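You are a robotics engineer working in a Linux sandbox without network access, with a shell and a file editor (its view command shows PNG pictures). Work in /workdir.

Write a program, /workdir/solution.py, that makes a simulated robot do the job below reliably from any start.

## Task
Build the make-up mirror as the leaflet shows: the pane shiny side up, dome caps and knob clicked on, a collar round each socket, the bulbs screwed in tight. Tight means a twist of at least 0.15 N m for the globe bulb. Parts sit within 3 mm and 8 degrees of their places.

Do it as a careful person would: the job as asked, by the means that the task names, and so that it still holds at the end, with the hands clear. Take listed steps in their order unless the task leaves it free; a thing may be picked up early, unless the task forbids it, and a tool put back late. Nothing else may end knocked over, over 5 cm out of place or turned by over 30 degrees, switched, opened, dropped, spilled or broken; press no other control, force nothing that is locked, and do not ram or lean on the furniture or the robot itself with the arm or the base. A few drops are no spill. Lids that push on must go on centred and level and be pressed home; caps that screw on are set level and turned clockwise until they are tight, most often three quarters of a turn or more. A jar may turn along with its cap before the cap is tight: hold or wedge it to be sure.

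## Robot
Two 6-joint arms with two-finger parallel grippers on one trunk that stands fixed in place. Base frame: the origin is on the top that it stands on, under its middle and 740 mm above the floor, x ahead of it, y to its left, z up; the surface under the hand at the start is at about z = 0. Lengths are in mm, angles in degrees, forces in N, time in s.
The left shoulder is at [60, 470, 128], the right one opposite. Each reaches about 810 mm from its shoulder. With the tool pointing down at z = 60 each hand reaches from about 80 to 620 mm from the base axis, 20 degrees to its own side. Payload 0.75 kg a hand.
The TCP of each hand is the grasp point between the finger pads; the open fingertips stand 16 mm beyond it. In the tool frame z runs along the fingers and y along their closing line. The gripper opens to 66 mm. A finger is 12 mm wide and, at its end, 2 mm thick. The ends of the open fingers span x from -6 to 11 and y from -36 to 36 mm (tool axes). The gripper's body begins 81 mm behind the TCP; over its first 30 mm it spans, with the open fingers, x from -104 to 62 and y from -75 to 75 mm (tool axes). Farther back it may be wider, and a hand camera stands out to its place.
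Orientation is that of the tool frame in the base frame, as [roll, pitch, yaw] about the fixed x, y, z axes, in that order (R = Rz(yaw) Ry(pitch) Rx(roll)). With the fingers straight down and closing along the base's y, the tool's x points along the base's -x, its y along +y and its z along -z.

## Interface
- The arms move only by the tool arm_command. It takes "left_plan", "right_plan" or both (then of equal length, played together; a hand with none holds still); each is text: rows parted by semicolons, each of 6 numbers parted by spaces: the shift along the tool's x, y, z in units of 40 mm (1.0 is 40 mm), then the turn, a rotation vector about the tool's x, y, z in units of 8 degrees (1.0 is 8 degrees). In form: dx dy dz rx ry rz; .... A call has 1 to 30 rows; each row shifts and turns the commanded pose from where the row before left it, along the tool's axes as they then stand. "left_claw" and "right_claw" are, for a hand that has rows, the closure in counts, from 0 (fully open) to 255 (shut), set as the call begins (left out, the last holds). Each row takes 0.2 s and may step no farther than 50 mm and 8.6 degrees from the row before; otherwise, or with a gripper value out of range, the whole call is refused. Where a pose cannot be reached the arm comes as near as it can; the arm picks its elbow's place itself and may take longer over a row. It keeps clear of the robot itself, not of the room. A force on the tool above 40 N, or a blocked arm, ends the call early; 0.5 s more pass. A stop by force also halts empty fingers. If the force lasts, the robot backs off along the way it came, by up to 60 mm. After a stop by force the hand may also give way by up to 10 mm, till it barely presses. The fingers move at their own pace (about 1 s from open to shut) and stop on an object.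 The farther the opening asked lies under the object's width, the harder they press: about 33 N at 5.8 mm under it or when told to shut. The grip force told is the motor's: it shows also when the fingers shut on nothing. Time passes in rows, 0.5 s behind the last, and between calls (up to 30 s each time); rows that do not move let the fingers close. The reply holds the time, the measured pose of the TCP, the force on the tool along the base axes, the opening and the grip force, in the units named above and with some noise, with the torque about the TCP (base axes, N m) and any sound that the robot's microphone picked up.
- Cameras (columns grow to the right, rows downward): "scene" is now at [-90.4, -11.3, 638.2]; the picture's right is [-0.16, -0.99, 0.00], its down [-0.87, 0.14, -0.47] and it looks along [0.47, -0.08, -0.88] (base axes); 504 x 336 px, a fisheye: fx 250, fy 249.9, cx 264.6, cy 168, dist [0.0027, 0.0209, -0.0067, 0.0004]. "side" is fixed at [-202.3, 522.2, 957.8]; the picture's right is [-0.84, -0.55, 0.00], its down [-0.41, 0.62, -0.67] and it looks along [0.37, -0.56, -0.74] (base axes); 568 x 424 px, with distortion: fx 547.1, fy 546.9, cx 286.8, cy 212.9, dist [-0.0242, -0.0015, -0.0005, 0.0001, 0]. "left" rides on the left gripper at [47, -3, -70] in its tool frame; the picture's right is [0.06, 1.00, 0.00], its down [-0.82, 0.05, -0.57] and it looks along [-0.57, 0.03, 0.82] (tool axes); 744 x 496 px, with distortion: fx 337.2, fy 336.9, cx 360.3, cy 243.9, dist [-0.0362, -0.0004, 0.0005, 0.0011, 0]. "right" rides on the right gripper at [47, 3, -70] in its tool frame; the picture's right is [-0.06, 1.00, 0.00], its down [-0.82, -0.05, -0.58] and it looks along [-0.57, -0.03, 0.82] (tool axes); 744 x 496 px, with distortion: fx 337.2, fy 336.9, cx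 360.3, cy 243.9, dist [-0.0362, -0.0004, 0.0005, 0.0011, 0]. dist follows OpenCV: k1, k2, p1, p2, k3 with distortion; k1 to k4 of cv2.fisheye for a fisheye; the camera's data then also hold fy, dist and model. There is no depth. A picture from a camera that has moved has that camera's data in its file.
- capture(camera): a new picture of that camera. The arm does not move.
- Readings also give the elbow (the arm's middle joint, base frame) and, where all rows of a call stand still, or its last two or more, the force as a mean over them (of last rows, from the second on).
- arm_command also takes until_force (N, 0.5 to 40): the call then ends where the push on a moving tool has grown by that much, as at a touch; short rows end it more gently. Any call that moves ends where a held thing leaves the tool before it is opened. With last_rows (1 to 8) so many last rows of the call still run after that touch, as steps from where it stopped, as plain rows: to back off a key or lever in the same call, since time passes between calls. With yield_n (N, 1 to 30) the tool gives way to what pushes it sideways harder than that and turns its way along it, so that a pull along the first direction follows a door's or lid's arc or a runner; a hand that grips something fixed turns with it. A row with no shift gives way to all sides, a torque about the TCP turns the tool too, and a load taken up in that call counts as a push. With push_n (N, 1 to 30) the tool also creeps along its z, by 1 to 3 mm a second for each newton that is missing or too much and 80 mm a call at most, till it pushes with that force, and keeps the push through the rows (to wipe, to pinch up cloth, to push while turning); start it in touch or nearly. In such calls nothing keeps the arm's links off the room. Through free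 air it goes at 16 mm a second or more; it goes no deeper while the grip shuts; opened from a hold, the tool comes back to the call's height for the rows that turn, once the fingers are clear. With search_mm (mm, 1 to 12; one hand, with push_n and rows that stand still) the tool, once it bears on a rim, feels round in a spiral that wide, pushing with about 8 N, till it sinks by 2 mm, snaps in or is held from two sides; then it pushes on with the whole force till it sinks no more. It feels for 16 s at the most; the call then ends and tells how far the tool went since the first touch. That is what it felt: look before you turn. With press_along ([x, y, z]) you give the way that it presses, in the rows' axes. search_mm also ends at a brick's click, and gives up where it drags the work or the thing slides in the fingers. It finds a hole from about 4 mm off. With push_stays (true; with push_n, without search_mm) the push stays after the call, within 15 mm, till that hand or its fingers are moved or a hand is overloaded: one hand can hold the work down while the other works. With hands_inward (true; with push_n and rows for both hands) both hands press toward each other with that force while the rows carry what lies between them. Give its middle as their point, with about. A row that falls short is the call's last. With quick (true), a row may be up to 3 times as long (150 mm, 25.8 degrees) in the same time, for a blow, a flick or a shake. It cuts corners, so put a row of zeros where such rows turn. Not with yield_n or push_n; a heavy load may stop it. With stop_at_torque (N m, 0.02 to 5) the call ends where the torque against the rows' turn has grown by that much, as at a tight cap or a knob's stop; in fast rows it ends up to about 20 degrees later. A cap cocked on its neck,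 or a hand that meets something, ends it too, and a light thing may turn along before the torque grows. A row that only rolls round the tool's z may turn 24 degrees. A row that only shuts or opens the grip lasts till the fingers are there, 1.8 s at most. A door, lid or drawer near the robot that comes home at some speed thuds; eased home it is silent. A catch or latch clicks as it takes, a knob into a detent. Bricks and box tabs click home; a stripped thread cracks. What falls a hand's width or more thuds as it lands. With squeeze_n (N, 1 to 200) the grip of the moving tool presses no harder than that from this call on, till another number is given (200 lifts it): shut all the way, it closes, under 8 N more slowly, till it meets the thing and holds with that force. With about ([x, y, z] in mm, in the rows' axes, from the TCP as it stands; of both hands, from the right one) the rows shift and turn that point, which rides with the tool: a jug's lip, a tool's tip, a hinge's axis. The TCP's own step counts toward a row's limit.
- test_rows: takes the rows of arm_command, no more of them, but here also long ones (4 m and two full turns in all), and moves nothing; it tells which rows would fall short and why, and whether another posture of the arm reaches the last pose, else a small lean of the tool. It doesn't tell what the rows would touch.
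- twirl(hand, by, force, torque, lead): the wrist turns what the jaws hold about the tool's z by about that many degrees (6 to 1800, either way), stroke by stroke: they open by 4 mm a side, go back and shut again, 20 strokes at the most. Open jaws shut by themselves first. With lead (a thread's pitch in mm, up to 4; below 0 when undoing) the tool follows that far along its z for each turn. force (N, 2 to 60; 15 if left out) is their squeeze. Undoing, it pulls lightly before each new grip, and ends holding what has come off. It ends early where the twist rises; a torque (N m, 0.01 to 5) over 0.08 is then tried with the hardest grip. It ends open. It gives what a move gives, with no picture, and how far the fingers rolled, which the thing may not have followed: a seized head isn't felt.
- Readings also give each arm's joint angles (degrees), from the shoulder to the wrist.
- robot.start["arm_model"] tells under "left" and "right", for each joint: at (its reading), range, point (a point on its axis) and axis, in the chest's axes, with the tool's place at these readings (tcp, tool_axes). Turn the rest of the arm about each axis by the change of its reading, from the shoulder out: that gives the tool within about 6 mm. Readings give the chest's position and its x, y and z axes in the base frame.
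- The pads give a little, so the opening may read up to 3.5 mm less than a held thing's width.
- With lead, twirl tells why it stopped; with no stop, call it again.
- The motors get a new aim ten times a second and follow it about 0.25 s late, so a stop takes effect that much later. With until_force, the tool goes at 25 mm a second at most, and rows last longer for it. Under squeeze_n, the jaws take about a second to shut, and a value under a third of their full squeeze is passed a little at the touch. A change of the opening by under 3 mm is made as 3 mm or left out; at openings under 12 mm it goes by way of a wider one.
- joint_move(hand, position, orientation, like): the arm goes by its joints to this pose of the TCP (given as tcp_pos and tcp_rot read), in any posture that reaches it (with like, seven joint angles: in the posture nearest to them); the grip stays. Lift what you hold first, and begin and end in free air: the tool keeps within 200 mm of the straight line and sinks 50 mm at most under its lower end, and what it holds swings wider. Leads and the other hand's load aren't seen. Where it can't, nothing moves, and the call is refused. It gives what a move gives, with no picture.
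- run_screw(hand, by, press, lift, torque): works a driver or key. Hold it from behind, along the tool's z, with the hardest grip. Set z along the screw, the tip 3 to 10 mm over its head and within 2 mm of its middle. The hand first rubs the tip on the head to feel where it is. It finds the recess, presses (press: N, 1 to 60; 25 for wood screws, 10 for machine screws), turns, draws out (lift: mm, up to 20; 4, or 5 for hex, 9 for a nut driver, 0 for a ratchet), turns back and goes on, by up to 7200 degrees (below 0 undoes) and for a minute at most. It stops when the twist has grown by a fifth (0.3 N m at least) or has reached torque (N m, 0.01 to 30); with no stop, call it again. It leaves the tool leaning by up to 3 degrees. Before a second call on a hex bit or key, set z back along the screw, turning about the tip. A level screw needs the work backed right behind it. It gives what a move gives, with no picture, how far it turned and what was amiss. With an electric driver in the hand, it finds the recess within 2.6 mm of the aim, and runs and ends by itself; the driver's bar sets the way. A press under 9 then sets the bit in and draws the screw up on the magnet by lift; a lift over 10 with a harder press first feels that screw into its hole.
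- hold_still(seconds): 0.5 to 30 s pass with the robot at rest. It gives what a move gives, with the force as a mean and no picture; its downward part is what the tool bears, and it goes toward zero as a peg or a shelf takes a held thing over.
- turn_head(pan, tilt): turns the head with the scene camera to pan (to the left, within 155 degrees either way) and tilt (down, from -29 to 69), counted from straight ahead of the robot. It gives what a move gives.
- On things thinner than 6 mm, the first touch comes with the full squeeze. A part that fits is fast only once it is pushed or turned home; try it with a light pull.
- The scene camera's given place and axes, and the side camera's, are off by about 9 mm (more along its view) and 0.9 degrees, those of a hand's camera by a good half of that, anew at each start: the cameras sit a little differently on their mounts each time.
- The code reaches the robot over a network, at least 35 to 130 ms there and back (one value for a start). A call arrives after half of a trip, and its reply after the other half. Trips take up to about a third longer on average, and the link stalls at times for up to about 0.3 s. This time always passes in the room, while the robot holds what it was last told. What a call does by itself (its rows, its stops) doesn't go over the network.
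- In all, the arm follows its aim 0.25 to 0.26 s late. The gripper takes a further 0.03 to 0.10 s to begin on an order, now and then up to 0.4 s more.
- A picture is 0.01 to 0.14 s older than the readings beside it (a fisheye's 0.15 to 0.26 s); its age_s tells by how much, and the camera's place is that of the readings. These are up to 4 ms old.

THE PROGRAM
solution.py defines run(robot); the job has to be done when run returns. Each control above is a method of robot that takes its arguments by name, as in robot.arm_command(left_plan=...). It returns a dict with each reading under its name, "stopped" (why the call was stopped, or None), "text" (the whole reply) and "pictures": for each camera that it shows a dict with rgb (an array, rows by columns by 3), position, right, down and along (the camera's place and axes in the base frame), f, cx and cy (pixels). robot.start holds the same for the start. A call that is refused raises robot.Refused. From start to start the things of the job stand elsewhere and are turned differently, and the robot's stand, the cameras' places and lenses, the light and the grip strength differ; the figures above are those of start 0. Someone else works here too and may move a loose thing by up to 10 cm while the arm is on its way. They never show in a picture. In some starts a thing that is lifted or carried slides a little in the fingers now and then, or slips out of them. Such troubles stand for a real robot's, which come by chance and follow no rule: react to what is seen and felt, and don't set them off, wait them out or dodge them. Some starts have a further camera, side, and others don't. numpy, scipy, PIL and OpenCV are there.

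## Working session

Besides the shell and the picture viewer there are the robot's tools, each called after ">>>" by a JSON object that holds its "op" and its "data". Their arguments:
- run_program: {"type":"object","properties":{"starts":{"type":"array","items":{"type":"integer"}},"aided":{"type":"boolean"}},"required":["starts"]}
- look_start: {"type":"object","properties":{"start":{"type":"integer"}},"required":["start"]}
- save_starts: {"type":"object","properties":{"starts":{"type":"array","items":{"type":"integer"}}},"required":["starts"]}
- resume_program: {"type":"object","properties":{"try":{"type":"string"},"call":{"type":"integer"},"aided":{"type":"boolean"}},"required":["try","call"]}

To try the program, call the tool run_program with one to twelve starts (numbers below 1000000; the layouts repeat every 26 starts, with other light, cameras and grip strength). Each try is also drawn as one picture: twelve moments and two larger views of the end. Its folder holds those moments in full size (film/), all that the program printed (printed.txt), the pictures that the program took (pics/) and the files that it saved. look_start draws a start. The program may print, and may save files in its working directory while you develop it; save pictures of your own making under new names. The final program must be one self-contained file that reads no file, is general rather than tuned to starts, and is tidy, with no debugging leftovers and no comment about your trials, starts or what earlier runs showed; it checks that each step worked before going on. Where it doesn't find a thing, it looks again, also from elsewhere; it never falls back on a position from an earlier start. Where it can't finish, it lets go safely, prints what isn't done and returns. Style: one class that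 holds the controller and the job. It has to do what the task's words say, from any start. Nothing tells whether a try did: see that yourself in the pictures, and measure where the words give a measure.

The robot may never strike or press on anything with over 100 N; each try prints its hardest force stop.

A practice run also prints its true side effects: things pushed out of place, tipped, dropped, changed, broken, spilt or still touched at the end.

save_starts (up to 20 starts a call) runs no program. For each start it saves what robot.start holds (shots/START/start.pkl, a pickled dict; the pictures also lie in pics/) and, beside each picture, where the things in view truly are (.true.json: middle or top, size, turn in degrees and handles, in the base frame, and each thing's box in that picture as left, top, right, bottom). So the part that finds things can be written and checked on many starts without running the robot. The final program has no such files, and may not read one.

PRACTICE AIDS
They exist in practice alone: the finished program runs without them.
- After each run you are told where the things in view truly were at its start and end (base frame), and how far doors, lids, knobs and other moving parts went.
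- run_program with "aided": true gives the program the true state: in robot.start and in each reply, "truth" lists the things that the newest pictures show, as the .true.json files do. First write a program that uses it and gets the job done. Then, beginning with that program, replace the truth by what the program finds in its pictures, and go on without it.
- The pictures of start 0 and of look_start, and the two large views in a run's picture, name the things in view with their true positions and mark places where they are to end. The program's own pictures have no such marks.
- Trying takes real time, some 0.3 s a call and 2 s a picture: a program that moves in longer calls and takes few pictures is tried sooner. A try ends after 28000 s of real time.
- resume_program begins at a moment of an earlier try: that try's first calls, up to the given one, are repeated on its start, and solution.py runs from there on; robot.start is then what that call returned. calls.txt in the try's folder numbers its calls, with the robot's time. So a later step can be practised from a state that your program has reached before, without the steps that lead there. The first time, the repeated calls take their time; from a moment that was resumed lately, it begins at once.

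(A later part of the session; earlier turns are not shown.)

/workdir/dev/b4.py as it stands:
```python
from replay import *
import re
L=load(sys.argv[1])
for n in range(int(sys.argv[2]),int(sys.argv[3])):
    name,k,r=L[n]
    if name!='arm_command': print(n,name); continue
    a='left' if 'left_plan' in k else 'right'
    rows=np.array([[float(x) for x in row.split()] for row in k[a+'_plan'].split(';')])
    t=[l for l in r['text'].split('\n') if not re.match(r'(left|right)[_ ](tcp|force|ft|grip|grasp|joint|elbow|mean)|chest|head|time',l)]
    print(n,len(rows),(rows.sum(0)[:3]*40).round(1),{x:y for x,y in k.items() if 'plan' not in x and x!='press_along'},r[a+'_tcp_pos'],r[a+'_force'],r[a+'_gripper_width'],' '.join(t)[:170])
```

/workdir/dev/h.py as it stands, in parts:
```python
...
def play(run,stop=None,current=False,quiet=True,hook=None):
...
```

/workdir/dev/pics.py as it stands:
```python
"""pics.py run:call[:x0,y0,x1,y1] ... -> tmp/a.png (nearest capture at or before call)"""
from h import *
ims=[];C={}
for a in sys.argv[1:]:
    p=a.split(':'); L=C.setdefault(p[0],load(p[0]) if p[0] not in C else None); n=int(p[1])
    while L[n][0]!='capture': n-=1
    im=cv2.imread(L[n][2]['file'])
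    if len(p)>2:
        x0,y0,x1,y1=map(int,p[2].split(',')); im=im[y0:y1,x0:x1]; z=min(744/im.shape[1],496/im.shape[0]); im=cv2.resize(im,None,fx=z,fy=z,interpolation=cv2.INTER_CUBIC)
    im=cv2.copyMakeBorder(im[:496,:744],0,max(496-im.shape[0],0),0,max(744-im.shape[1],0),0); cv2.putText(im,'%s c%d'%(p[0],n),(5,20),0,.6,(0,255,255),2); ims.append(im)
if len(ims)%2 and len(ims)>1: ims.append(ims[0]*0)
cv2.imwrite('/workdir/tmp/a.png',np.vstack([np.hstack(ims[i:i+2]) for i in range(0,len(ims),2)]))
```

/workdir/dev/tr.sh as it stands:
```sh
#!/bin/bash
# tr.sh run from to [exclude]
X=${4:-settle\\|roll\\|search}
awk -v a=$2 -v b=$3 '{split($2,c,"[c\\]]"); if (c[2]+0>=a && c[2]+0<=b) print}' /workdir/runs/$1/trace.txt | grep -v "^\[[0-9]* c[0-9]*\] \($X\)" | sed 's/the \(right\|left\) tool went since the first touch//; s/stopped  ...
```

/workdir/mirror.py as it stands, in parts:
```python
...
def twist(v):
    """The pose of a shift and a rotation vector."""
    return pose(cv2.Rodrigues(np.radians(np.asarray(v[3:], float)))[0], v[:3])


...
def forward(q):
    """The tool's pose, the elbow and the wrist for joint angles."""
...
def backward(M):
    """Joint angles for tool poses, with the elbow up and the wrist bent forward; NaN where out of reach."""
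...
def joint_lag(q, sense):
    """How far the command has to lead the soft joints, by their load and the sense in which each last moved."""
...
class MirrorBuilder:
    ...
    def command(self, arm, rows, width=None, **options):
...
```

>>> {"op": "run_program", "data": {"starts": [50,51,52,53,54,55,56,57,58,59,60,61]}}

```text
start 50: the program ran to its end; ended at 1979 s after 1094 calls; force stops 0; side effects: none; picture: runs/020_start50/film.png
truly, at the start (base frame, mm): mirror frame middle [320.0, 160.0, 31.0], turned -96.0 degrees; mirror pane middle [462.0, 487.0, 33.0], turned -82.0 degrees; socket collar middle [95.0, 2.0, 8.0], turned -16.0 degrees; socket collar middle [70.0, -195.0, 8.0], turned 31.0 degrees; socket collar middle [85.0, -119.0, 8.0], turned 152.0 degrees; socket collar middle [576.0, -160.0, 8.0], turned -145.0 degrees; socket collar middle [202.0, -135.0, 8.0], turned -172.0 degrees; socket collar middle [244.0, -221.0, 8.0], turned -129.0 degrees; dome cap middle [194.0, 486.0, 8.0], turned -11.0 degrees; dome cap middle [95.0, 333.0, 8.0], turned -171.0 degrees; dome cap middle [99.0, 249.0, 8.0], turned -176.0 degrees; dome cap middle [311.0, 473.0, 8.0], turned -45.0 degrees; dimmer knob middle [267.0, 439.0, 9.0], turned 15.0 degrees; globe bulb middle [338.0, -215.0, 26.0], turned 179.0 degrees; globe bulb middle [378.0, -332.0, 18.0], turned -88.0 degrees; globe bulb middle [156.0, -278.0, 18.0], turned 102.0 degrees
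truly, at the end (base frame, mm): mirror frame middle [318.0, 160.0, 31.0], turned -96.0 degrees; mirror pane middle [335.0, 159.0, 51.0], turned -96.0 degrees; socket collar middle [252.0, 298.0, 40.0], turned -27.0 degrees; socket collar middle [332.0, 289.0, 40.0], turned 69.0 degrees; socket collar middle [411.0, 281.0, 40.0], turned 143.0 degrees; socket collar middle [384.0, 23.0, 40.0], turned -115.0 degrees; socket collar middle [304.0, 32.0, 40.0], turned -151.0 degrees; socket collar middle [225.0, 40.0, 40.0], turned 161.0 degrees; dome cap middle [399.0, 85.0, 61.0], turned 127.0 degrees; dome cap middle [413.0, 217.0, 61.0], turned -159.0 degrees; dome cap middle [258.0, 100.0, 61.0], turned 144.0 degrees; dome cap middle [272.0, 231.0, 61.0], turned -110.0 degrees; dimmer knob middle [220.0, 171.0, 44.0], turned -44.0 degrees; globe bulb middle [331.0, 290.0, 74.0], turned -83.0 degrees; globe bulb middle [252.0, 298.0, 74.0], turned -169.0 degrees; globe bulb middle [411.0, 281.0, 74.0], turned -41.0 degrees
[c92] the dome cap is no longer where it was
[c394] the collar does not enter its seat
[c412] the collar does not enter its seat
[c485] the collar is not home in its seat
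[c1094] The mirror is built.

start 51: the program ran to its end; ended at 1788 s after 1031 calls; force stops 0; side effects: none; picture: runs/020_start51/film.png
truly, at the start (base frame, mm): mirror frame middle [376.0, 56.0, 31.0], turned -88.0 degrees; mirror pane middle [365.0, 346.0, 33.0], turned -93.0 degrees; socket collar middle [241.0, -314.0, 8.0], turned 90.0 degrees; socket collar middle [296.0, -170.0, 8.0], turned 125.0 degrees; socket collar middle [232.0, -185.0, 8.0], turned -13.0 degrees; socket collar middle [130.0, -193.0, 8.0], turned 16.0 degrees; socket collar middle [319.0, -414.0, 8.0], turned 118.0 degrees; socket collar middle [249.0, -437.0, 8.0], turned 36.0 degrees; dome cap middle [230.0, 286.0, 8.0], turned -68.0 degrees; dome cap middle [205.0, -16.0, 8.0], turned 162.0 degrees; dome cap middle [35.0, 91.0, 8.0], turned -94.0 degrees; dome cap middle [61.0, 201.0, 8.0], turned 143.0 degrees; dimmer knob middle [113.0, 67.0, 9.0], turned 96.0 degrees; globe bulb middle [315.0, -314.0, 18.0], turned -113.0 degrees; globe bulb middle [437.0, -460.0, 18.0], turned -37.0 degrees; globe bulb middle [39.0, -217.0, 18.0], turned 125.0 degrees
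truly, at the end (base frame, mm): mirror frame middle [373.0, 56.0, 31.0], turned -88.0 degrees; mirror pane middle [390.0, 57.0, 51.0], turned -88.0 degrees; socket collar middle [448.0, 189.0, 40.0], turned 170.0 degrees; socket collar middle [379.0, -74.0, 40.0], turned 125.0 degrees; socket collar middle [458.0, -71.0, 40.0], turned -24.0 degrees; socket collar middle [288.0, 182.0, 40.0], turned 175.0 degrees; socket collar middle [298.0, -76.0, 40.0], turned 168.0 degrees; socket collar middle [369.0, 186.0, 40.0], turned 116.0 degrees; dome cap middle [317.0, 120.0, 61.0], turned -76.0 degrees; dome cap middle [322.0, -12.0, 61.0], turned -169.0 degrees; dome cap middle [464.0, -7.0, 61.0], turned 3.0 degrees; dome cap middle [459.0, 125.0, 61.0], turned -80.0 degrees; dimmer knob middle [275.0, 52.0, 44.0], turned 97.0 degrees; globe bulb middle [298.0, -77.0, 74.0], turned -116.0 degrees; globe bulb middle [288.0, 183.0, 74.0], turned -122.0 degrees; globe bulb middle [448.0, 189.0, 74.0], turned 156.0 degrees
[c200] the dome cap is not home in its seat
[c410] the collar does not enter its seat
[c452] the collar does not enter its seat
[c895] the bulb is no longer where it was
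[c1031] The mirror is built.

start 52: the program ran to its end; ended at 2153 s after 1175 calls; force stops 0; side effects: none; picture: runs/020_start52/film.png
truly, at the start (base frame, mm): mirror frame middle [326.0, -133.0, 31.0], turned -89.0 degrees; mirror pane middle [456.0, 193.0, 33.0], turned -88.0 degrees; socket collar middle [188.0, -418.0, 8.0], turned 68.0 degrees; socket collar middle [655.0, -400.0, 8.0], turned 86.0 degrees; socket collar middle [270.0, -423.0, 8.0], turned -12.0 degrees; socket collar middle [61.0, -234.0, 8.0], turned -155.0 degrees; socket collar middle [438.0, -651.0, 8.0], turned -72.0 degrees; socket collar middle [177.0, -613.0, 8.0], turned 61.0 degrees; dome cap middle [111.0, -127.0, 8.0], turned 49.0 degrees; dome cap middle [174.0, 94.0, 8.0], turned 177.0 degrees; dome cap middle [69.0, 141.0, 8.0], turned 53.0 degrees; dome cap middle [262.0, 118.0, 8.0], turned 88.0 degrees; dimmer knob middle [323.0, 188.0, 9.0], turned 58.0 degrees; globe bulb middle [650.0, -491.0, 18.0], turned 145.0 degrees; globe bulb middle [256.0, -519.0, 18.0], turned -90.0 degrees; globe bulb middle [288.0, -674.0, 18.0], turned 5.0 degrees
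truly, at the end (base frame, mm): mirror frame middle [325.0, -135.0, 31.0], turned -88.0 degrees; mirror pane middle [342.0, -133.0, 51.0], turned -88.0 degrees; socket collar middle [249.0, -267.0, 40.0], turned 112.0 degrees; socket collar middle [320.0, -5.0, 40.0], turned 123.0 degrees; socket collar middle [329.0, -264.0, 40.0], turned 12.0 degrees; socket collar middle [240.0, -8.0, 40.0], turned 123.0 degrees; socket collar middle [400.0, -3.0, 40.0], turned 158.0 degrees; socket collar middle [409.0, -262.0, 40.0], turned 143.0 degrees; dome cap middle [274.0, -202.0, 61.0], turned 100.0 degrees; dome cap middle [411.0, -66.0, 61.0], turned 89.0 degrees; dome cap middle [416.0, -198.0, 61.0], turned 50.0 degrees; dome cap middle [269.0, -71.0, 61.0], turned 78.0 degrees; dimmer knob middle [227.0, -138.0, 44.0], turned 39.0 degrees; globe bulb middle [370.0, -10.0, 59.0], turned -64.0 degrees; globe bulb middle [240.0, -7.0, 74.0], turned -103.0 degrees; globe bulb middle [249.0, -267.0, 74.0], turned 113.0 degrees
[c448] the collar does not enter its seat
[c559] the bulb does not enter its seat
[c588] the bulb does not enter its seat
[c1154] the bulb is not seen to stand in its socket
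[c1157] the bulb is not seen to stand in its socket

start 53: the program ran to its end; ended at 1704 s after 951 calls; force stops 0; side effects: none; picture: runs/020_start53/film.png
truly, at the start (base frame, mm): mirror frame middle [345.0, 100.0, 31.0], turned -90.0 degrees; mirror pane middle [434.0, 449.0, 33.0], turned -85.0 degrees; socket collar middle [266.0, -381.0, 8.0], turned -10.0 degrees; socket collar middle [341.0, -366.0, 8.0], turned -5.0 degrees; socket collar middle [254.0, -274.0, 8.0], turned -91.0 degrees; socket collar middle [78.0, -106.0, 8.0], turned -66.0 degrees; socket collar middle [164.0, -56.0, 8.0], turned -103.0 degrees; socket collar middle [160.0, -141.0, 8.0], turned -11.0 degrees; dome cap middle [306.0, 508.0, 8.0], turned 159.0 degrees; dome cap middle [51.0, 203.0, 8.0], turned 99.0 degrees; dome cap middle [308.0, 337.0, 8.0], turned 113.0 degrees; dome cap middle [225.0, 331.0, 8.0], turned 40.0 degrees; dimmer knob middle [269.0, 434.0, 9.0], turned 116.0 degrees; globe bulb middle [625.0, -198.0, 18.0], turned -80.0 degrees; globe bulb middle [329.0, -264.0, 18.0], turned -101.0 degrees; globe bulb middle [230.0, -158.0, 18.0], turned 120.0 degrees
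truly, at the end (base frame, mm): mirror frame middle [343.0, 101.0, 31.0], turned -90.0 degrees; mirror pane middle [361.0, 102.0, 51.0], turned -90.0 degrees; socket collar middle [263.0, 230.0, 40.0], turned -64.0 degrees; socket collar middle [344.0, -29.0, 40.0], turned 58.0 degrees; socket collar middle [265.0, -29.0, 40.0], turned -70.0 degrees; socket collar middle [343.0, 231.0, 40.0], turned -55.0 degrees; socket collar middle [423.0, 232.0, 40.0], turned -82.0 degrees; socket collar middle [424.0, -29.0, 40.0], turned -112.0 degrees; dome cap middle [291.0, 34.0, 61.0], turned 89.0 degrees; dome cap middle [433.0, 35.0, 61.0], turned -139.0 degrees; dome cap middle [290.0, 166.0, 61.0], turned 93.0 degrees; dome cap middle [432.0, 167.0, 61.0], turned 38.0 degrees; dimmer knob middle [245.0, 100.0, 44.0], turned 6.0 degrees; globe bulb middle [262.0, 230.0, 74.0], turned -90.0 degrees; globe bulb middle [422.0, 231.0, 74.0], turned 168.0 degrees; globe bulb middle [265.0, -30.0, 74.0], turned -116.0 degrees
[c342] the collar does not enter its seat
[c411] the collar does not enter its seat
[c523] the bulb is no longer where it was
[c707] the bulb is no longer where it was
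[c951] The mirror is built.

start 54: the program ran to its end; ended at 1668 s after 964 calls; force stops 0; side effects: none; picture: runs/020_start54/film.png
truly, at the start (base frame, mm): mirror frame middle [281.0, 34.0, 31.0], turned -174.0 degrees; mirror pane middle [423.0, 287.0, 33.0], turned -87.0 degrees; socket collar middle [102.0, -180.0, 8.0], turned -154.0 degrees; socket collar middle [209.0, -230.0, 8.0], turned 84.0 degrees; socket collar middle [96.0, -259.0, 8.0], turned 86.0 degrees; socket collar middle [258.0, -396.0, 8.0], turned -23.0 degrees; socket collar middle [289.0, -306.0, 8.0], turned -85.0 degrees; socket collar middle [216.0, -293.0, 8.0], turned -98.0 degrees; dome cap middle [173.0, 340.0, 8.0], turned -46.0 degrees; dome cap middle [188.0, 245.0, 8.0], turned 174.0 degrees; dome cap middle [334.0, 450.0, 8.0], turned -127.0 degrees; dome cap middle [197.0, 397.0, 8.0], turned 19.0 degrees; dimmer knob middle [278.0, 219.0, 9.0], turned 131.0 degrees; globe bulb middle [567.0, -215.0, 18.0], turned 70.0 degrees; globe bulb middle [393.0, -270.0, 48.0], turned -90.0 degrees; globe bulb middle [446.0, -462.0, 18.0], turned -33.0 degrees
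truly, at the end (base frame, mm): mirror frame middle [280.0, 35.0, 31.0], turned -174.0 degrees; mirror pane middle [283.0, 18.0, 51.0], turned -174.0 degrees; socket collar middle [410.0, 48.0, 40.0], turned 106.0 degrees; socket collar middle [160.0, -58.0, 40.0], turned 5.0 degrees; socket collar middle [143.0, 102.0, 40.0], turned 26.0 degrees; socket collar middle [402.0, 127.0, 40.0], turned -165.0 degrees; socket collar middle [418.0, -31.0, 40.0], turned -76.0 degrees; socket collar middle [151.0, 23.0, 40.0], turned -138.0 degrees; dome cap middle [355.0, -47.0, 61.0], turned 107.0 degrees; dome cap middle [209.0, 81.0, 61.0], turned 174.0 degrees; dome cap middle [341.0, 94.0, 61.0], turned -176.0 degrees; dome cap middle [223.0, -60.0, 61.0], turned 49.0 degrees; dimmer knob middle [271.0, 132.0, 44.0], turned 144.0 degrees; globe bulb middle [410.0, 48.0, 74.0], turned -168.0 degrees; globe bulb middle [417.0, -32.0, 74.0], turned -106.0 degrees; globe bulb middle [159.0, -58.0, 74.0], turned 41.0 degrees
[c248] the dome cap does not enter its seat
[c383] the collar does not enter its seat
[c964] The mirror is built.

start 55: the program ran to its end; ended at 1688 s after 941 calls; force stops 0; side effects: none; picture: runs/020_start55/film.png
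truly, at the start (base frame, mm): mirror frame middle [317.0, 82.0, 31.0], turned -91.0 degrees; mirror pane middle [388.0, 436.0, 33.0], turned -90.0 degrees; socket collar middle [240.0, -228.0, 8.0], turned 172.0 degrees; socket collar middle [494.0, -393.0, 8.0], turned -168.0 degrees; socket collar middle [179.0, -198.0, 8.0], turned 38.0 degrees; socket collar middle [19.0, -219.0, 8.0], turned -42.0 degrees; socket collar middle [261.0, -158.0, 8.0], turned 74.0 degrees; socket collar middle [192.0, -328.0, 8.0], turned -140.0 degrees; dome cap middle [228.0, 397.0, 8.0], turned 82.0 degrees; dome cap middle [59.0, 245.0, 8.0], turned -20.0 degrees; dome cap middle [172.0, 337.0, 8.0], turned 158.0 degrees; dimmer knob middle [286.0, 306.0, 9.0], turned 57.0 degrees; globe bulb middle [99.0, -8.0, 18.0], turned -114.0 degrees; globe bulb middle [370.0, -376.0, 18.0], turned 119.0 degrees; globe bulb middle [94.0, -291.0, 18.0], turned 45.0 degrees; globe bulb middle [417.0, -146.0, 48.0], turned -90.0 degrees
truly, at the end (base frame, mm): mirror frame middle [315.0, 83.0, 31.0], turned -90.0 degrees; mirror pane middle [333.0, 84.0, 51.0], turned -90.0 degrees; socket collar middle [314.0, -48.0, 40.0], turned 173.0 degrees; socket collar middle [394.0, -47.0, 40.0], turned -128.0 degrees; socket collar middle [235.0, 213.0, 40.0], turned -73.0 degrees; socket collar middle [315.0, 212.0, 40.0], turned -11.0 degrees; socket collar middle [234.0, -46.0, 40.0], turned 64.0 degrees; socket collar middle [394.0, 212.0, 40.0], turned -139.0 degrees; dome cap middle [262.0, 149.0, 61.0], turned 53.0 degrees; dome cap middle [261.0, 17.0, 61.0], turned 85.0 degrees; dome cap middle [404.0, 149.0, 61.0], turned 127.0 degrees; dimmer knob middle [217.0, 83.0, 44.0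], turned -53.0 degrees; globe bulb middle [235.0, 213.0, 74.0], turned -82.0 degrees; globe bulb middle [234.0, -47.0, 74.0], turned -104.0 degrees; globe bulb middle [395.0, 213.0, 74.0], turned -74.0 degrees; globe bulb middle [394.0, -47.0, 74.0], turned -75.0 degrees
[c59] the right arm could not be calibrated
[c426] the collar does not enter its seat
[c458] the collar does not enter its seat
[c843] the bulb is no longer where it was
[c860] the bulb is no longer where it was
[c941] The mirror is built.

start 56: the program ran to its end; ended at 1440 s after 829 calls; force stops 0; side effects: none; picture: runs/020_start56/film.png
truly, at the start (base frame, mm): mirror frame middle [345.0, 150.0, 31.0], turned -90.0 degrees; mirror pane middle [317.0, 493.0, 33.0], turned -101.0 degrees; socket collar middle [294.0, -247.0, 8.0], turned 96.0 degrees; socket collar middle [312.0, -167.0, 8.0], turned -152.0 degrees; socket collar middle [480.0, -328.0, 8.0], turned -178.0 degrees; socket collar middle [399.0, -358.0, 8.0], turned -84.0 degrees; socket collar middle [164.0, -1.0, 8.0], turned -179.0 degrees; socket collar middle [306.0, -87.0, 8.0], turned 90.0 degrees; dome cap middle [523.0, 294.0, 8.0], turned 104.0 degrees; dome cap middle [165.0, 337.0, 8.0], turned 152.0 degrees; dome cap middle [521.0, 346.0, 8.0], turned 177.0 degrees; dome cap middle [173.0, 595.0, 8.0], turned 90.0 degrees; dimmer knob middle [181.0, 231.0, 9.0], turned -69.0 degrees; globe bulb middle [219.0, -301.0, 18.0], turned -24.0 degrees; globe bulb middle [560.0, -131.0, 18.0], turned -115.0 degrees; globe bulb middle [170.0, -177.0, 18.0], turned 176.0 degrees
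truly, at the end (base frame, mm): mirror frame middle [339.0, 154.0, 31.0], turned -89.0 degrees; mirror pane middle [356.0, 155.0, 51.0], turned -89.0 degrees; socket collar middle [258.0, 283.0, 40.0], turned 119.0 degrees; socket collar middle [422.0, 26.0, 40.0], turned -141.0 degrees; socket collar middle [261.0, 23.0, 40.0], turned -156.0 degrees; socket collar middle [337.0, 284.0, 40.0], turned -14.0 degrees; socket collar middle [418.0, 285.0, 40.0], turned -149.0 degrees; socket collar middle [342.0, 25.0, 40.0], turned 90.0 degrees; dome cap middle [429.0, 89.0, 61.0], turned 75.0 degrees; dome cap middle [285.0, 219.0, 61.0], turned 154.0 degrees; dome cap middle [427.0, 221.0, 61.0], turned 161.0 degrees; dome cap middle [287.0, 87.0, 61.0], turned -14.0 degrees; dimmer knob middle [241.0, 153.0, 44.0], turned -69.0 degrees; globe bulb middle [417.0, 285.0, 74.0], turned -60.0 degrees; globe bulb middle [257.0, 283.0, 74.0], turned -109.0 degrees; globe bulb middle [421.0, 25.0, 74.0], turned -127.0 degrees
[c182] the left arm was stopped: stopped in row 5 (left hand): the held thing left the tool; the 
[c829] The mirror is built.

start 57: the program ran to its end; ended at 1395 s after 789 calls; force stops 0; side effects: none; picture: runs/020_start57/film.png
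truly, at the start (base frame, mm): mirror frame middle [347.0, 41.0, 31.0], turned -88.0 degrees; mirror pane middle [467.0, 386.0, 33.0], turned -80.0 degrees; socket collar middle [74.0, -208.0, 8.0], turned 94.0 degrees; socket collar middle [137.0, -196.0, 8.0], turned -93.0 degrees; socket collar middle [234.0, -279.0, 8.0], turned -85.0 degrees; socket collar middle [652.0, -247.0, 8.0], turned 81.0 degrees; socket collar middle [149.0, -369.0, 8.0], turned -31.0 degrees; socket collar middle [76.0, -63.0, 8.0], turned -22.0 degrees; dome cap middle [209.0, 249.0, 8.0], turned -105.0 degrees; dome cap middle [504.0, 249.0, 8.0], turned 30.0 degrees; dome cap middle [124.0, 330.0, 8.0], turned -40.0 degrees; dome cap middle [154.0, 104.0, 8.0], turned 135.0 degrees; dimmer knob middle [277.0, 465.0, 9.0], turned 146.0 degrees; globe bulb middle [311.0, -247.0, 18.0], turned -83.0 degrees; globe bulb middle [262.0, -455.0, 18.0], turned -156.0 degrees; globe bulb middle [489.0, -421.0, 18.0], turned -1.0 degrees
truly, at the end (base frame, mm): mirror frame middle [344.0, 38.0, 31.0], turned -88.0 degrees; mirror pane middle [362.0, 40.0, 51.0], turned -88.0 degrees; socket collar middle [259.0, 165.0, 40.0], turned -7.0 degrees; socket collar middle [349.0, -91.0, 40.0], turned -145.0 degrees; socket collar middle [269.0, -94.0, 40.0], turned -76.0 degrees; socket collar middle [428.0, -88.0, 40.0], turned 99.0 degrees; socket collar middle [339.0, 169.0, 40.0], turned -173.0 degrees; socket collar middle [418.0, 171.0, 40.0], turned -2.0 degrees; dome cap middle [288.0, 103.0, 61.0], turned -107.0 degrees; dome cap middle [430.0, 108.0, 61.0], turned 8.0 degrees; dome cap middle [435.0, -24.0, 61.0], turned 128.0 degrees; dome cap middle [293.0, -29.0, 61.0],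 turned -154.0 degrees; dimmer knob middle [246.0, 35.0, 44.0], turned 34.0 degrees; globe bulb middle [419.0, 171.0, 74.0], turned -155.0 degrees; globe bulb middle [428.0, -89.0, 74.0], turned -124.0 degrees; globe bulb middle [339.0, 168.0, 74.0], turned -97.0 degrees
[c789] The mirror is built.

start 58: the program ran to its end; ended at 1499 s after 902 calls; force stops 0; side effects: none; picture: runs/020_start58/film.png
truly, at the start (base frame, mm): mirror frame middle [345.0, 50.0, 31.0], turned -90.0 degrees; mirror pane middle [415.0, 349.0, 33.0], turned -74.0 degrees; socket collar middle [86.0, -333.0, 8.0], turned -109.0 degrees; socket collar middle [256.0, -173.0, 8.0], turned -25.0 degrees; socket collar middle [159.0, -312.0, 8.0], turned -91.0 degrees; socket collar middle [82.0, -105.0, 8.0], turned 63.0 degrees; socket collar middle [220.0, -270.0, 8.0], turned 169.0 degrees; socket collar middle [268.0, -442.0, 8.0], turned -78.0 degrees; dome cap middle [124.0, 303.0, 8.0], turned 8.0 degrees; dome cap middle [358.0, 254.0, 8.0], turned -151.0 degrees; dome cap middle [530.0, 171.0, 8.0], turned -19.0 degrees; dome cap middle [330.0, 486.0, 8.0], turned -158.0 degrees; dimmer knob middle [507.0, 251.0, 9.0], turned -17.0 degrees; globe bulb middle [322.0, -215.0, 18.0], turned -114.0 degrees; globe bulb middle [625.0, -304.0, 18.0], turned 107.0 degrees; globe bulb middle [96.0, -238.0, 18.0], turned -73.0 degrees
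truly, at the end (base frame, mm): mirror frame middle [341.0, 50.0, 31.0], turned -91.0 degrees; mirror pane middle [358.0, 51.0, 51.0], turned -91.0 degrees; socket collar middle [343.0, 180.0, 40.0], turned 91.0 degrees; socket collar middle [259.0, -79.0, 40.0], turned -16.0 degrees; socket collar middle [419.0, -81.0, 40.0], turned -109.0 degrees; socket collar middle [263.0, 182.0, 40.0], turned -47.0 degrees; socket collar middle [339.0, -80.0, 40.0], turned 178.0 degrees; socket collar middle [423.0, 180.0, 40.0], turned -88.0 degrees; dome cap middle [287.0, -15.0, 61.0], turned 78.0 degrees; dome cap middle [429.0, -17.0, 61.0], turned -119.0 degrees; dome cap middle [431.0, 115.0, 61.0], turned -39.0 degrees; dome cap middle [289.0, 117.0, 61.0], turned 142.0 degrees; dimmer knob middle [243.0, 51.0, 44.0], turned -89.0 degrees; globe bulb middle [262.0, 181.0, 74.0], turned -136.0 degrees; globe bulb middle [339.0, -80.0, 74.0], turned -123.0 degrees; globe bulb middle [342.0, 180.0, 74.0], turned -105.0 degrees
[c27] the left arm fell short of its goal
[c105] the left arm stays 2 mm off its goal
[c154] the pane's holes have missed the pins
[c902] The mirror is built.

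start 59: the program ran to its end; ended at 1404 s after 788 calls; force stops 0; side effects: none; picture: runs/020_start59/film.png
truly, at the start (base frame, mm): mirror frame middle [345.0, 50.0, 31.0], turned -90.0 degrees; mirror pane middle [471.0, 371.0, 33.0], turned -87.0 degrees; socket collar middle [290.0, -328.0, 8.0], turned -82.0 degrees; socket collar middle [153.0, -44.0, 8.0], turned -93.0 degrees; socket collar middle [350.0, -433.0, 8.0], turned 33.0 degrees; socket collar middle [222.0, -444.0, 8.0], turned -8.0 degrees; socket collar middle [208.0, -180.0, 8.0], turned -171.0 degrees; socket collar middle [26.0, -144.0, 8.0], turned 61.0 degrees; dome cap middle [94.0, 35.0, 8.0], turned -54.0 degrees; dome cap middle [150.0, 144.0, 8.0], turned 27.0 degrees; dome cap middle [228.0, 418.0, 8.0], turned -33.0 degrees; dome cap middle [282.0, 534.0, 8.0], turned -53.0 degrees; dimmer knob middle [354.0, 505.0, 9.0], turned 30.0 degrees; globe bulb middle [523.0, -221.0, 18.0], turned 85.0 degrees; globe bulb middle [393.0, -270.0, 48.0], turned -90.0 degrees; globe bulb middle [615.0, -262.0, 18.0], turned -171.0 degrees
truly, at the end (base frame, mm): mirror frame middle [344.0, 51.0, 31.0], turned -90.0 degrees; mirror pane middle [361.0, 52.0, 51.0], turned -89.0 degrees; socket collar middle [265.0, -80.0, 40.0], turned -82.0 degrees; socket collar middle [263.0, 180.0, 40.0], turned -151.0 degrees; socket collar middle [425.0, -79.0, 40.0], turned 74.0 degrees; socket collar middle [343.0, 181.0, 40.0], turned -77.0 degrees; socket collar middle [345.0, -80.0, 40.0], turned 179.0 degrees; socket collar middle [423.0, 182.0, 40.0], turned 52.0 degrees; dome cap middle [433.0, -15.0, 61.0], turned 45.0 degrees; dome cap middle [432.0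, 117.0, 61.0], turned 112.0 degrees; dome cap middle [291.0, -16.0, 61.0], turned 178.0 degrees; dome cap middle [290.0, 116.0, 61.0], turned -124.0 degrees; dimmer knob middle [246.0, 50.0, 44.0], turned 31.0 degrees; globe bulb middle [422.0, 181.0, 74.0], turned 172.0 degrees; globe bulb middle [265.0, -80.0, 74.0], turned -98.0 degrees; globe bulb middle [342.0, 181.0, 74.0], turned -89.0 degrees
[c256] the collar does not enter its seat
[c670] the bulb is no longer where it was
[c788] The mirror is built.

start 60: the program ran to its end; ended at 1516 s after 885 calls; force stops 0; side effects: none; picture: runs/020_start60/film.png
truly, at the start (base frame, mm): mirror frame middle [345.0, 150.0, 31.0], turned -90.0 degrees; mirror pane middle [394.0, 491.0, 33.0], turned -70.0 degrees; socket collar middle [298.0, -87.0, 8.0], turned 121.0 degrees; socket collar middle [282.0, -233.0, 8.0], turned 3.0 degrees; socket collar middle [289.0, -161.0, 8.0], turned 139.0 degrees; socket collar middle [132.0, -161.0, 8.0], turned -93.0 degrees; socket collar middle [329.0, -381.0, 8.0], turned -170.0 degrees; socket collar middle [259.0, -345.0, 8.0], turned -130.0 degrees; dome cap middle [158.0, 220.0, 8.0], turned 128.0 degrees; dome cap middle [156.0, 259.0, 8.0], turned -104.0 degrees; dome cap middle [188.0, 403.0, 8.0], turned -50.0 degrees; dome cap middle [242.0, 449.0, 8.0], turned -156.0 degrees; dimmer knob middle [172.0, 170.0, 9.0], turned 73.0 degrees; globe bulb middle [532.0, -133.0, 18.0], turned -91.0 degrees; globe bulb middle [135.0, 15.0, 18.0], turned 109.0 degrees; globe bulb middle [400.0, -316.0, 18.0], turned 5.0 degrees
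truly, at the end (base frame, mm): mirror frame middle [338.0, 149.0, 31.0], turned -90.0 degrees; mirror pane middle [356.0, 150.0, 51.0], turned -90.0 degrees; socket collar middle [258.0, 21.0, 40.0], turned 121.0 degrees; socket collar middle [418.0, 19.0, 40.0], turned 174.0 degrees; socket collar middle [338.0, 20.0, 40.0], turned 138.0 degrees; socket collar middle [259.0, 280.0, 40.0], turned 156.0 degrees; socket collar middle [340.0, 279.0, 40.0], turned -16.0 degrees; socket collar middle [420.0, 279.0, 40.0], turned -12.0 degrees; dome cap middle [285.0, 84.0, 61.0], turned 139.0 degrees; dome cap middle [286.0, 216.0, 61.0], turned -85.0 degrees; dome cap middle [427.0, 83.0, 61.0], turned 99.0 degrees; dome cap middle [428.0, 215.0, 61.0], turned -177.0 degrees; dimmer knob middle [240.0, 150.0, 44.0], turned 73.0 degrees; globe bulb middle [419.0, 279.0, 74.0], turned 41.0 degrees; globe bulb middle [337.0, 19.0, 74.0], turned -121.0 degrees; globe bulb middle [339.0, 279.0, 74.0], turned -46.0 degrees
[c386] the collar is no longer where it was
[c821] the bulb is no longer where it was
[c885] The mirror is built.

start 61: the program ran to its end; ended at 1922 s after 1074 calls; force stops 1, the hardest at 40 N; side effects: none; picture: runs/020_start61/film.png
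truly, at the start (base frame, mm): mirror frame middle [346.0, -27.0, 31.0], turned -88.0 degrees; mirror pane middle [369.0, 302.0, 33.0], turned -79.0 degrees; socket collar middle [161.0, -153.0, 8.0], turned -11.0 degrees; socket collar middle [239.0, -293.0, 8.0], turned 127.0 degrees; socket collar middle [232.0, -508.0, 8.0], turned -91.0 degrees; socket collar middle [103.0, -217.0, 8.0], turned -122.0 degrees; socket collar middle [83.0, -334.0, 8.0], turned -155.0 degrees; socket collar middle [320.0, -502.0, 8.0], turned 50.0 degrees; dome cap middle [132.0, 132.0, 8.0], turned 131.0 degrees; dome cap middle [44.0, 122.0, 8.0], turned -154.0 degrees; dome cap middle [183.0, 98.0, 8.0], turned -102.0 degrees; dimmer knob middle [202.0, 382.0, 9.0], turned 53.0 degrees; globe bulb middle [589.0, -399.0, 18.0], turned -180.0 degrees; globe bulb middle [393.0, -370.0, 48.0], turned -90.0 degrees; globe bulb middle [417.0, -555.0, 18.0], turned -132.0 degrees; globe bulb middle [467.0, -296.0, 48.0], turned -90.0 degrees
truly, at the end (base frame, mm): mirror frame middle [347.0, -25.0, 31.0], turned -87.0 degrees; mirror pane middle [364.0, -23.0, 51.0], turned -87.0 degrees; socket collar middle [273.0, -159.0, 40.0], turned 0.0 degrees; socket collar middle [420.0, 109.0, 40.0], turned 154.0 degrees; socket collar middle [432.0, -151.0, 40.0], turned -37.0 degrees; socket collar middle [261.0, 101.0, 40.0], turned 133.0 degrees; socket collar middle [340.0, 105.0, 40.0], turned 58.0 degrees; socket collar middle [353.0, -154.0, 40.0], turned 109.0 degrees; dome cap middle [291.0, 39.0, 61.0], turned 66.0 degrees; dome cap middle [297.0, -93.0, 61.0], turned -91.0 degrees; dome cap middle [439.0, -87.0, 61.0], turned -44.0 degrees; dome cap middle [433.0,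 45.0, 61.0], turned -11.0 degrees; dimmer knob middle [249.0, -29.0, 44.0], turned 54.0 degrees; globe bulb middle [261.0, 101.0, 74.0], turned -103.0 degrees; globe bulb middle [353.0, -155.0, 74.0], turned -94.0 degrees; globe bulb middle [433.0, -151.0, 74.0], turned -132.0 degrees
[c168] the left arm was stopped: stopped in row 4 (left hand): the force on the tool passed its l
[c316] the collar is not home in its seat
[c591] the bulb does not enter its seat
[c594] the right arm cannot reach its goal
[c622] the bulb does not enter its seat
[c1074] The mirror is built.
```

```bash
cd /workdir/dev; W=150 ./tr.sh 020_start52 1125 1175; echo; W=200 ./tr.sh 020_start61 150 180 'roll\|search'
```

```text
[c1131] press 3 [ -0.9 2.38 102.05] F [0.84 1.38 5.33] w 43.2 
[c1133] insert DONE seat 0
[c1133] screwing_stance right seat 0 cost 7.5 -160..160
[c1135] measure_frame [ 332.65 -118.57 1.42] -88.35
[c1135] measure_globe [ -1.04 0.49 100.47] h 99.3
[c1137] measure_frame [ 332.02 -118.81 0.88] -88.22
[c1137] measure_globe [ -0.16 0.57 100.03] h 99.3
[c1154] measure_frame [ 332.22 -118.91 1.18] -88.22
[c1154] !! the bulb is not seen to stand in its socket
[c1155] screwing_stance right seat 0 cost 7.3 -160..160
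[c1157] measure_frame [ 332.84 -118.88 1.39] -88.31
[c1157] !! the bulb is not seen to stand in its socket
[c1158] screwing_stance right seat 0 cost 7.9 -160..160
[c1160] measure_frame [ 332.15 -118.64 1.19] -88.26
[c1160] !! the bulb is not seen to stand in its socket
[c1161] screwing_stance right seat 0 cost 7.9 -160..160
[c1163] measure_frame [ 331.69 -118.96 0.83] -88.21
[c1163] !! the bulb is not seen to stand in its socket
[c1164] screwing_stance right seat 0 cost 7.3 -160..160
[c1166] measure_frame [ 331.75 -118.93 0.77] -88.20
[c1166] !! the bulb is not seen to stand in its socket
[c1167] screwing_stance right seat 0 cost 7.3 -160..160
[c1169] measure_frame [ 332.15 -118.54 1.23] -88.34
[c1169] !! the bulb is not seen to stand in its socket
[c1170] screwing_stance right seat 0 cost 7.9 -160..160
[c1172] measure_frame [ 332.19 -118.79 1.1 ] -88.12
[c1172] !! the bulb is not seen to stand in its socket
[c1173] screwing_stance right seat 0 cost 7.3 -160..160
[c1175] measure_frame [ 332.01 -119. 1.05] -88.10
[c1175] !! the bulb is not seen to stand in its socket
[c1175] checkpoint abort

[c150] press 3 [ 1.46 0.85 53.46] F [ 4.55 -3.68 7.38] w 16.8 heard: snap
[c151] click True [ 1.46 0.85 53.46]
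[c153] insert DONE seat 1
[c153] plan dome cap left at [129. 151. -0.] lean 0 tilt 16 cost 3.2 
[c156] settle [-0.31 -0.82 0.47]
[c158] settle [-1.19 -0.2 -1.03]
[c160] pick True w 16.8
[c162] track n 35 share 0.85 z 84.2 lean 1.5
[c162] measure_grip [ 1.15 -0.02 18.26] [ 0.26 -0. -0.97]
[c162] measure_frame [341.72 -8.62 0.1 ] -88.72
[c164] settle [0.25 0.03 0.24]
[c166] press 3 [ 2.06 -1.52 60.77] F [ 8.91 -17.98 6.42] w 16.8 
[c168] !! the left arm was stopped: 4 (left hand): the force on the tool passed its limit at 40 N (the readings are from after the stop); the commanded pose is now the measured one
[c172] track n 37 share 0.93 z 76.8 lean 5.3
[c172] measure_grip [ 0.5 -0.05 17.94] [ 0.33 -0. -0.94]
[c172] measure_frame [341.23 -9.95 0.19] -88.67
[c174] track n 40 share 1.00 z 87.5 lean 0.5
[c174] measure_grip [ 0.37 -0.04 17.91] [ 0.35 -0. -0.94]
[c174] measure_frame [341.2 -10.1 0.04] -88.67
```

```bash
cd /workdir/dev; export OMP_NUM_THREADS=1; python b4.py 020_start61 161 171; echo; python b4.py 020_start52 1136 1155; python pics.py 020_start52:1137 020_start52:1154
```

```text
161 16 [   0.1 -237.6  -25.2] {} [293.2, -79.0, 106.1] [-2.7, 8.5, -0.2] 16.8 
162 capture
163 4 [ 5.2  1.2 15.4] {} [293.0, -86.6, 92.7] [-10.4, 21.7, -4.3] 16.8 
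164 4 [-2.9 -0.3 10.4] {} [293.6, -88.4, 86.1] [-0.9, 1.4, 3.5] 16.8 
165 5 [  4.4  -0.6 -12.4] {} [295.2, -88.9, 83.2] [12.6, -24.2, 3.0] 16.8 
166 8 [0. 0. 0.] {'push_n': 3} [295.6, -89.5, 82.7] [7.5, -14.3, 7.7] 16.8 
167 4 [-1.6  2.8  2.5] {} [295.0, -89.1, 79.9] [-8.3, 17.8, -5.5] 16.8 
168 4 [  4.3   3.3 -18.5] {} [294.9, -88.8, 79.6] [-4.8, 9.7, -2.7] 16.8 stops so far: 1, the hardest at 40 N stopped in row 4 (left hand): the force on the tool passed its limit at 40 N (the readings are from after the stop); the commanded po
169 5 [  8.    0.5 -25.6] {} [295.4, -89.2, 110.7] [-10.9, 24.6, -4.8] 16.8 stops so far: 1, the hardest at 40 N
170 30 [  5.   -4.3 -65.5] {} [288.1, -82.2, 162.8] [11.4, -26.3, 5.0] 16.8 stops so far: 1, the hardest at 40 N

1136 5 [-0.4  1.8 33.6] {} [402.5, -5.2, 115.1] [-14.9, -18.5, -5.5] 66.0 
1137 capture
1138 4 [-2.   0.4 -1.2] {} [401.2, -6.8, 101.9] [20.4, 24.9, 2.5] 66.0 
1139 3 [ 0.4  0.2 11. ] {} [400.8, -7.9, 99.0] [-5.2, -7.3, -3.2] 66.0 
1140 4 [ 0.9 -2.  -4.5] {} [400.6, -6.9, 102.5] [-7.5, -9.8, -4.7] 66.0 
1141 3 [ 1.1  0.7 -1. ] {} [402.1, -5.2, 111.5] [-14.3, -20.3, -5.5] 66.0 
1142 4 [-1.7  0.5 -4.8] {} [401.9, -6.2, 102.0] [16.5, 21.1, 1.7] 66.0 
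1143 3 [ 0.7 -0.  -5.2] {} [400.1, -5.3, 108.3] [15.9, 21.0, 2.2] 66.0 
1144 4 [-1.5  4.5 24.5] {} [401.3, -6.6, 98.8] [2.3, 3.9, 4.1] 66.0 
1145 4 [  1.1  -3.4 -24.7] {} [401.9, -7.2, 104.3] [2.0, 2.8, -6.0] 66.0 
1146 1 [0. 0. 0.] {'squeeze_n': 12, 'right_claw': 255} [400.3, -5.7, 111.0] [-5.2, -6.4, -6.3] 43.7 
1147 1 [0. 0. 0.] {'right_claw': 255} [400.4, -5.7, 111.3] [-5.1, -6.9, -5.1] 43.7 
1148 27 [0.  0.  2.5] {'stop_at_torque': 0.15} [403.2, -6.4, 118.2] [-0.7, -2.5, 1.7] 43.7 
1149 1 [0. 0. 0.] {'right_claw': 39} [403.6, -6.7, 118.2] [-3.9, -5.7, -1.4] 55.9 
1150 14 [0. 0. 0.] {} [403.5, -6.0, 113.7] [8.7, 10.7, 3.5] 55.9 
1151 1 [0. 0. 0.] {'squeeze_n': 12, 'right_claw': 255} [403.5, -6.5, 112.0] [3.2, 4.9, 0.0] 0.0 
1152 1 [0. 0. 0.] {'right_claw': 255} [403.5, -6.4, 112.1] [3.8, 4.0, 0.7] 0.0 
1153 4 [-0.9  0.7  8.8] {'right_claw': 0} [403.0, -6.7, 109.1] [-7.9, -10.1, -1.3] 65.5 
1154 capture
```

View /workdir/tmp/a.png

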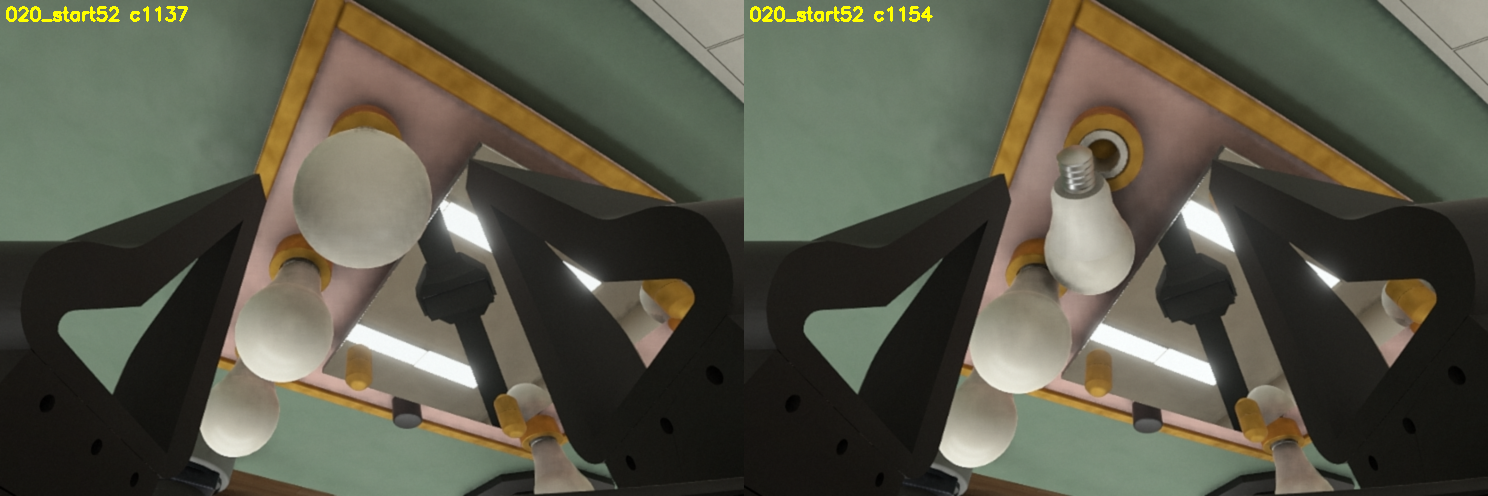

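```bash
cd /workdir/dev; export OMP_NUM_THREADS=1; cat > b5.py <<'E'
"""b5.py run from to : commanded joints (integrated from rows, by my model) against measured"""
from h import *
run=sys.argv[1]; a,z=int(sys.argv[2]),int(sys.argv[3])
def hook(m,box):
    B=m.MirrorBuilder; command=B.command; st={}
    def command2(s,arm,rows,*aa,**k):
        q0=arm.q.copy(); r=command(s,arm,rows,*aa,**k)
        if a<=box.R.n<=z:
            C=st.get('C'); 
            if C is None: C=m.forward(arm.q+m.joint_lag(arm.q,arm.sense))[0]
            else:
                for row in rows: C=C@m.twist(row*(40,40,40,8,8,8))
            st['C']=C
            print(box.R.n,'t %.1f'%r['time'],'q',arm.q[:5].round(2),'cmd-q',(m.backward(C)-arm.q)[:5].round(2),'model',m.joint_lag(arm.q,arm.sense)[:5].round(2),'raw',r[arm.name+'_joint angles'][1:4])
        return r
    B.command=command2
    import builtins; global print
    print=lambda *x:builtins.print(*x,file=sys.__stdout__)
play(run,stop=z+1,hook=hook)
E
python b5.py 020_start52 1134 1153
```

```text
1134 t 2094.4 q [52.52 46.62 32.37  3.18 95.23] cmd-q [ 0.08 -0.49 -0.81 -0.1   0.14] model [ 0.08 -0.49 -0.81 -0.1   0.14] raw [46.5, 0.0, 32.7]
1136 t 2096.3 q [52.76 52.9  26.9   2.5  98.23] cmd-q [ 0.05 -2.34  2.56  0.02 -1.77] model [ 0.08 -0.51 -0.8  -0.1   0.16] raw [52.7, 0.0, 27.4]
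1138 t 2098.1 q [52.74 52.02 31.13  2.55 95.62] cmd-q [ 0.08 -3.57  2.17 -0.02 -1.46] model [ 0.08 -2.14 -0.1  -0.1  -0.1 ] raw [52.0, 0.0, 31.3]
1139 t 2099.3 q [52.75 51.72 32.25  2.42 95.06] cmd-q [ 0.11 -1.63 -0.    0.06 -0.45] model [ 0.08 -0.51 -0.8  -0.1   0.16] raw [51.6, 0.0, 32.4]
1140 t 2100.8 q [52.76 51.58 31.87  2.61 95.2 ] cmd-q [ 0.12 -1.17 -1.08  0.2   0.16] model [ 0.08 -0.51 -0.8   0.14  0.16] raw [51.6, 0.0, 31.7]
1141 t 2102.0 q [52.77 52.58 28.21  2.54 97.34] cmd-q [ 0.12 -1.67  1.39 -0.08 -1.33] model [ 0.08 -0.51 -0.8  -0.1   0.16] raw [52.4, 0.0, 28.6]
1142 t 2103.5 q [52.83 52.1  30.95  2.25 95.5 ] cmd-q [ 0.07 -3.17  1.56  0.18 -1.09] model [ 0.08 -2.14 -0.1  -0.1  -0.1 ] raw [52.0, 0.0, 31.2]
1143 t 2104.8 q [52.83 51.97 30.    2.83 96.37] cmd-q [-0.15 -3.11  1.65  0.1  -1.4 ] model [-0.08 -2.13 -0.8   0.14  0.16] raw [51.9, 0.0, 30.1]
1144 t 2106.2 q [52.72 52.32 31.16  2.62 95.49] cmd-q [-0.1  -1.56  1.59 -0.26 -1.16] model [-0.08 -0.51 -0.1  -0.1  -0.1 ] raw [52.1, 0.0, 31.6]
1145 t 2107.7 q [52.76 51.99 30.73  2.29 95.92] cmd-q [ 0.09 -3.19  1.04 -0.05 -1.05] model [ 0.08 -2.14 -0.8  -0.1   0.16] raw [51.9, 0.0, 31.0]
1146 t 2110.4 q [53.05 51.52 30.33  2.07 96.21] cmd-q [-0.2  -2.72  1.43  0.16 -1.34] model [ 0.08 -2.13 -0.8  -0.1   0.16] raw [51.4, 0.0, 30.5]
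1147 t 2111.3 q [53.04 51.58 30.16  2.07 96.32] cmd-q [-0.19 -2.78  1.6   0.16 -1.45] model [ 0.08 -2.13 -0.8  -0.1   0.16] raw [51.4, 0.0, 30.5]
1148 t 2117.3 q [52.77 50.75 30.44  2.09 95.85] cmd-q [ 0.09 -2.06  2.    0.14 -1.55] model [ 0.08 -2.13 -0.8  -0.12  0.15] raw [50.7, 0.0, 30.6]
1149 t 2119.2 q [52.77 50.86 30.23  1.95 96.  ] cmd-q [ 0.09 -2.16  2.21  0.28 -1.7 ] model [ 0.08 -2.13 -0.8  -0.13  0.15] raw [50.7, 0.0, 30.5]
1150 t 2122.7 q [52.79 51.25 30.35  2.02 95.74] cmd-q [ 0.07 -2.55  2.09  0.21 -1.44] model [ 0.08 -2.13 -0.8  -0.1   0.15] raw [51.1, 0.0, 30.6]
1151 t 2126.8 q [52.75 51.09 30.99  2.06 95.37] cmd-q [ 0.11 -2.39  1.45  0.17 -1.07] model [ 0.08 -2.13 -0.8  -0.1   0.15] raw [51.1, 0.0, 31.0]
1152 t 2127.6 q [52.75 51.14 30.87  2.06 95.44] cmd-q [ 0.11 -2.44  1.57  0.17 -1.14] model [ 0.08 -2.13 -0.8  -0.1   0.15] raw [51.1, 0.0, 31.0]
1153 t 2129.1 q [52.77 53.01 27.83  2.08 97.78] cmd-q [ 0.09 -2.15  2.14  0.15 -1.55] model [ 0.08 -0.51 -0.8  -0.1   0.16] raw [53.1, 0.0, 27.7]
```

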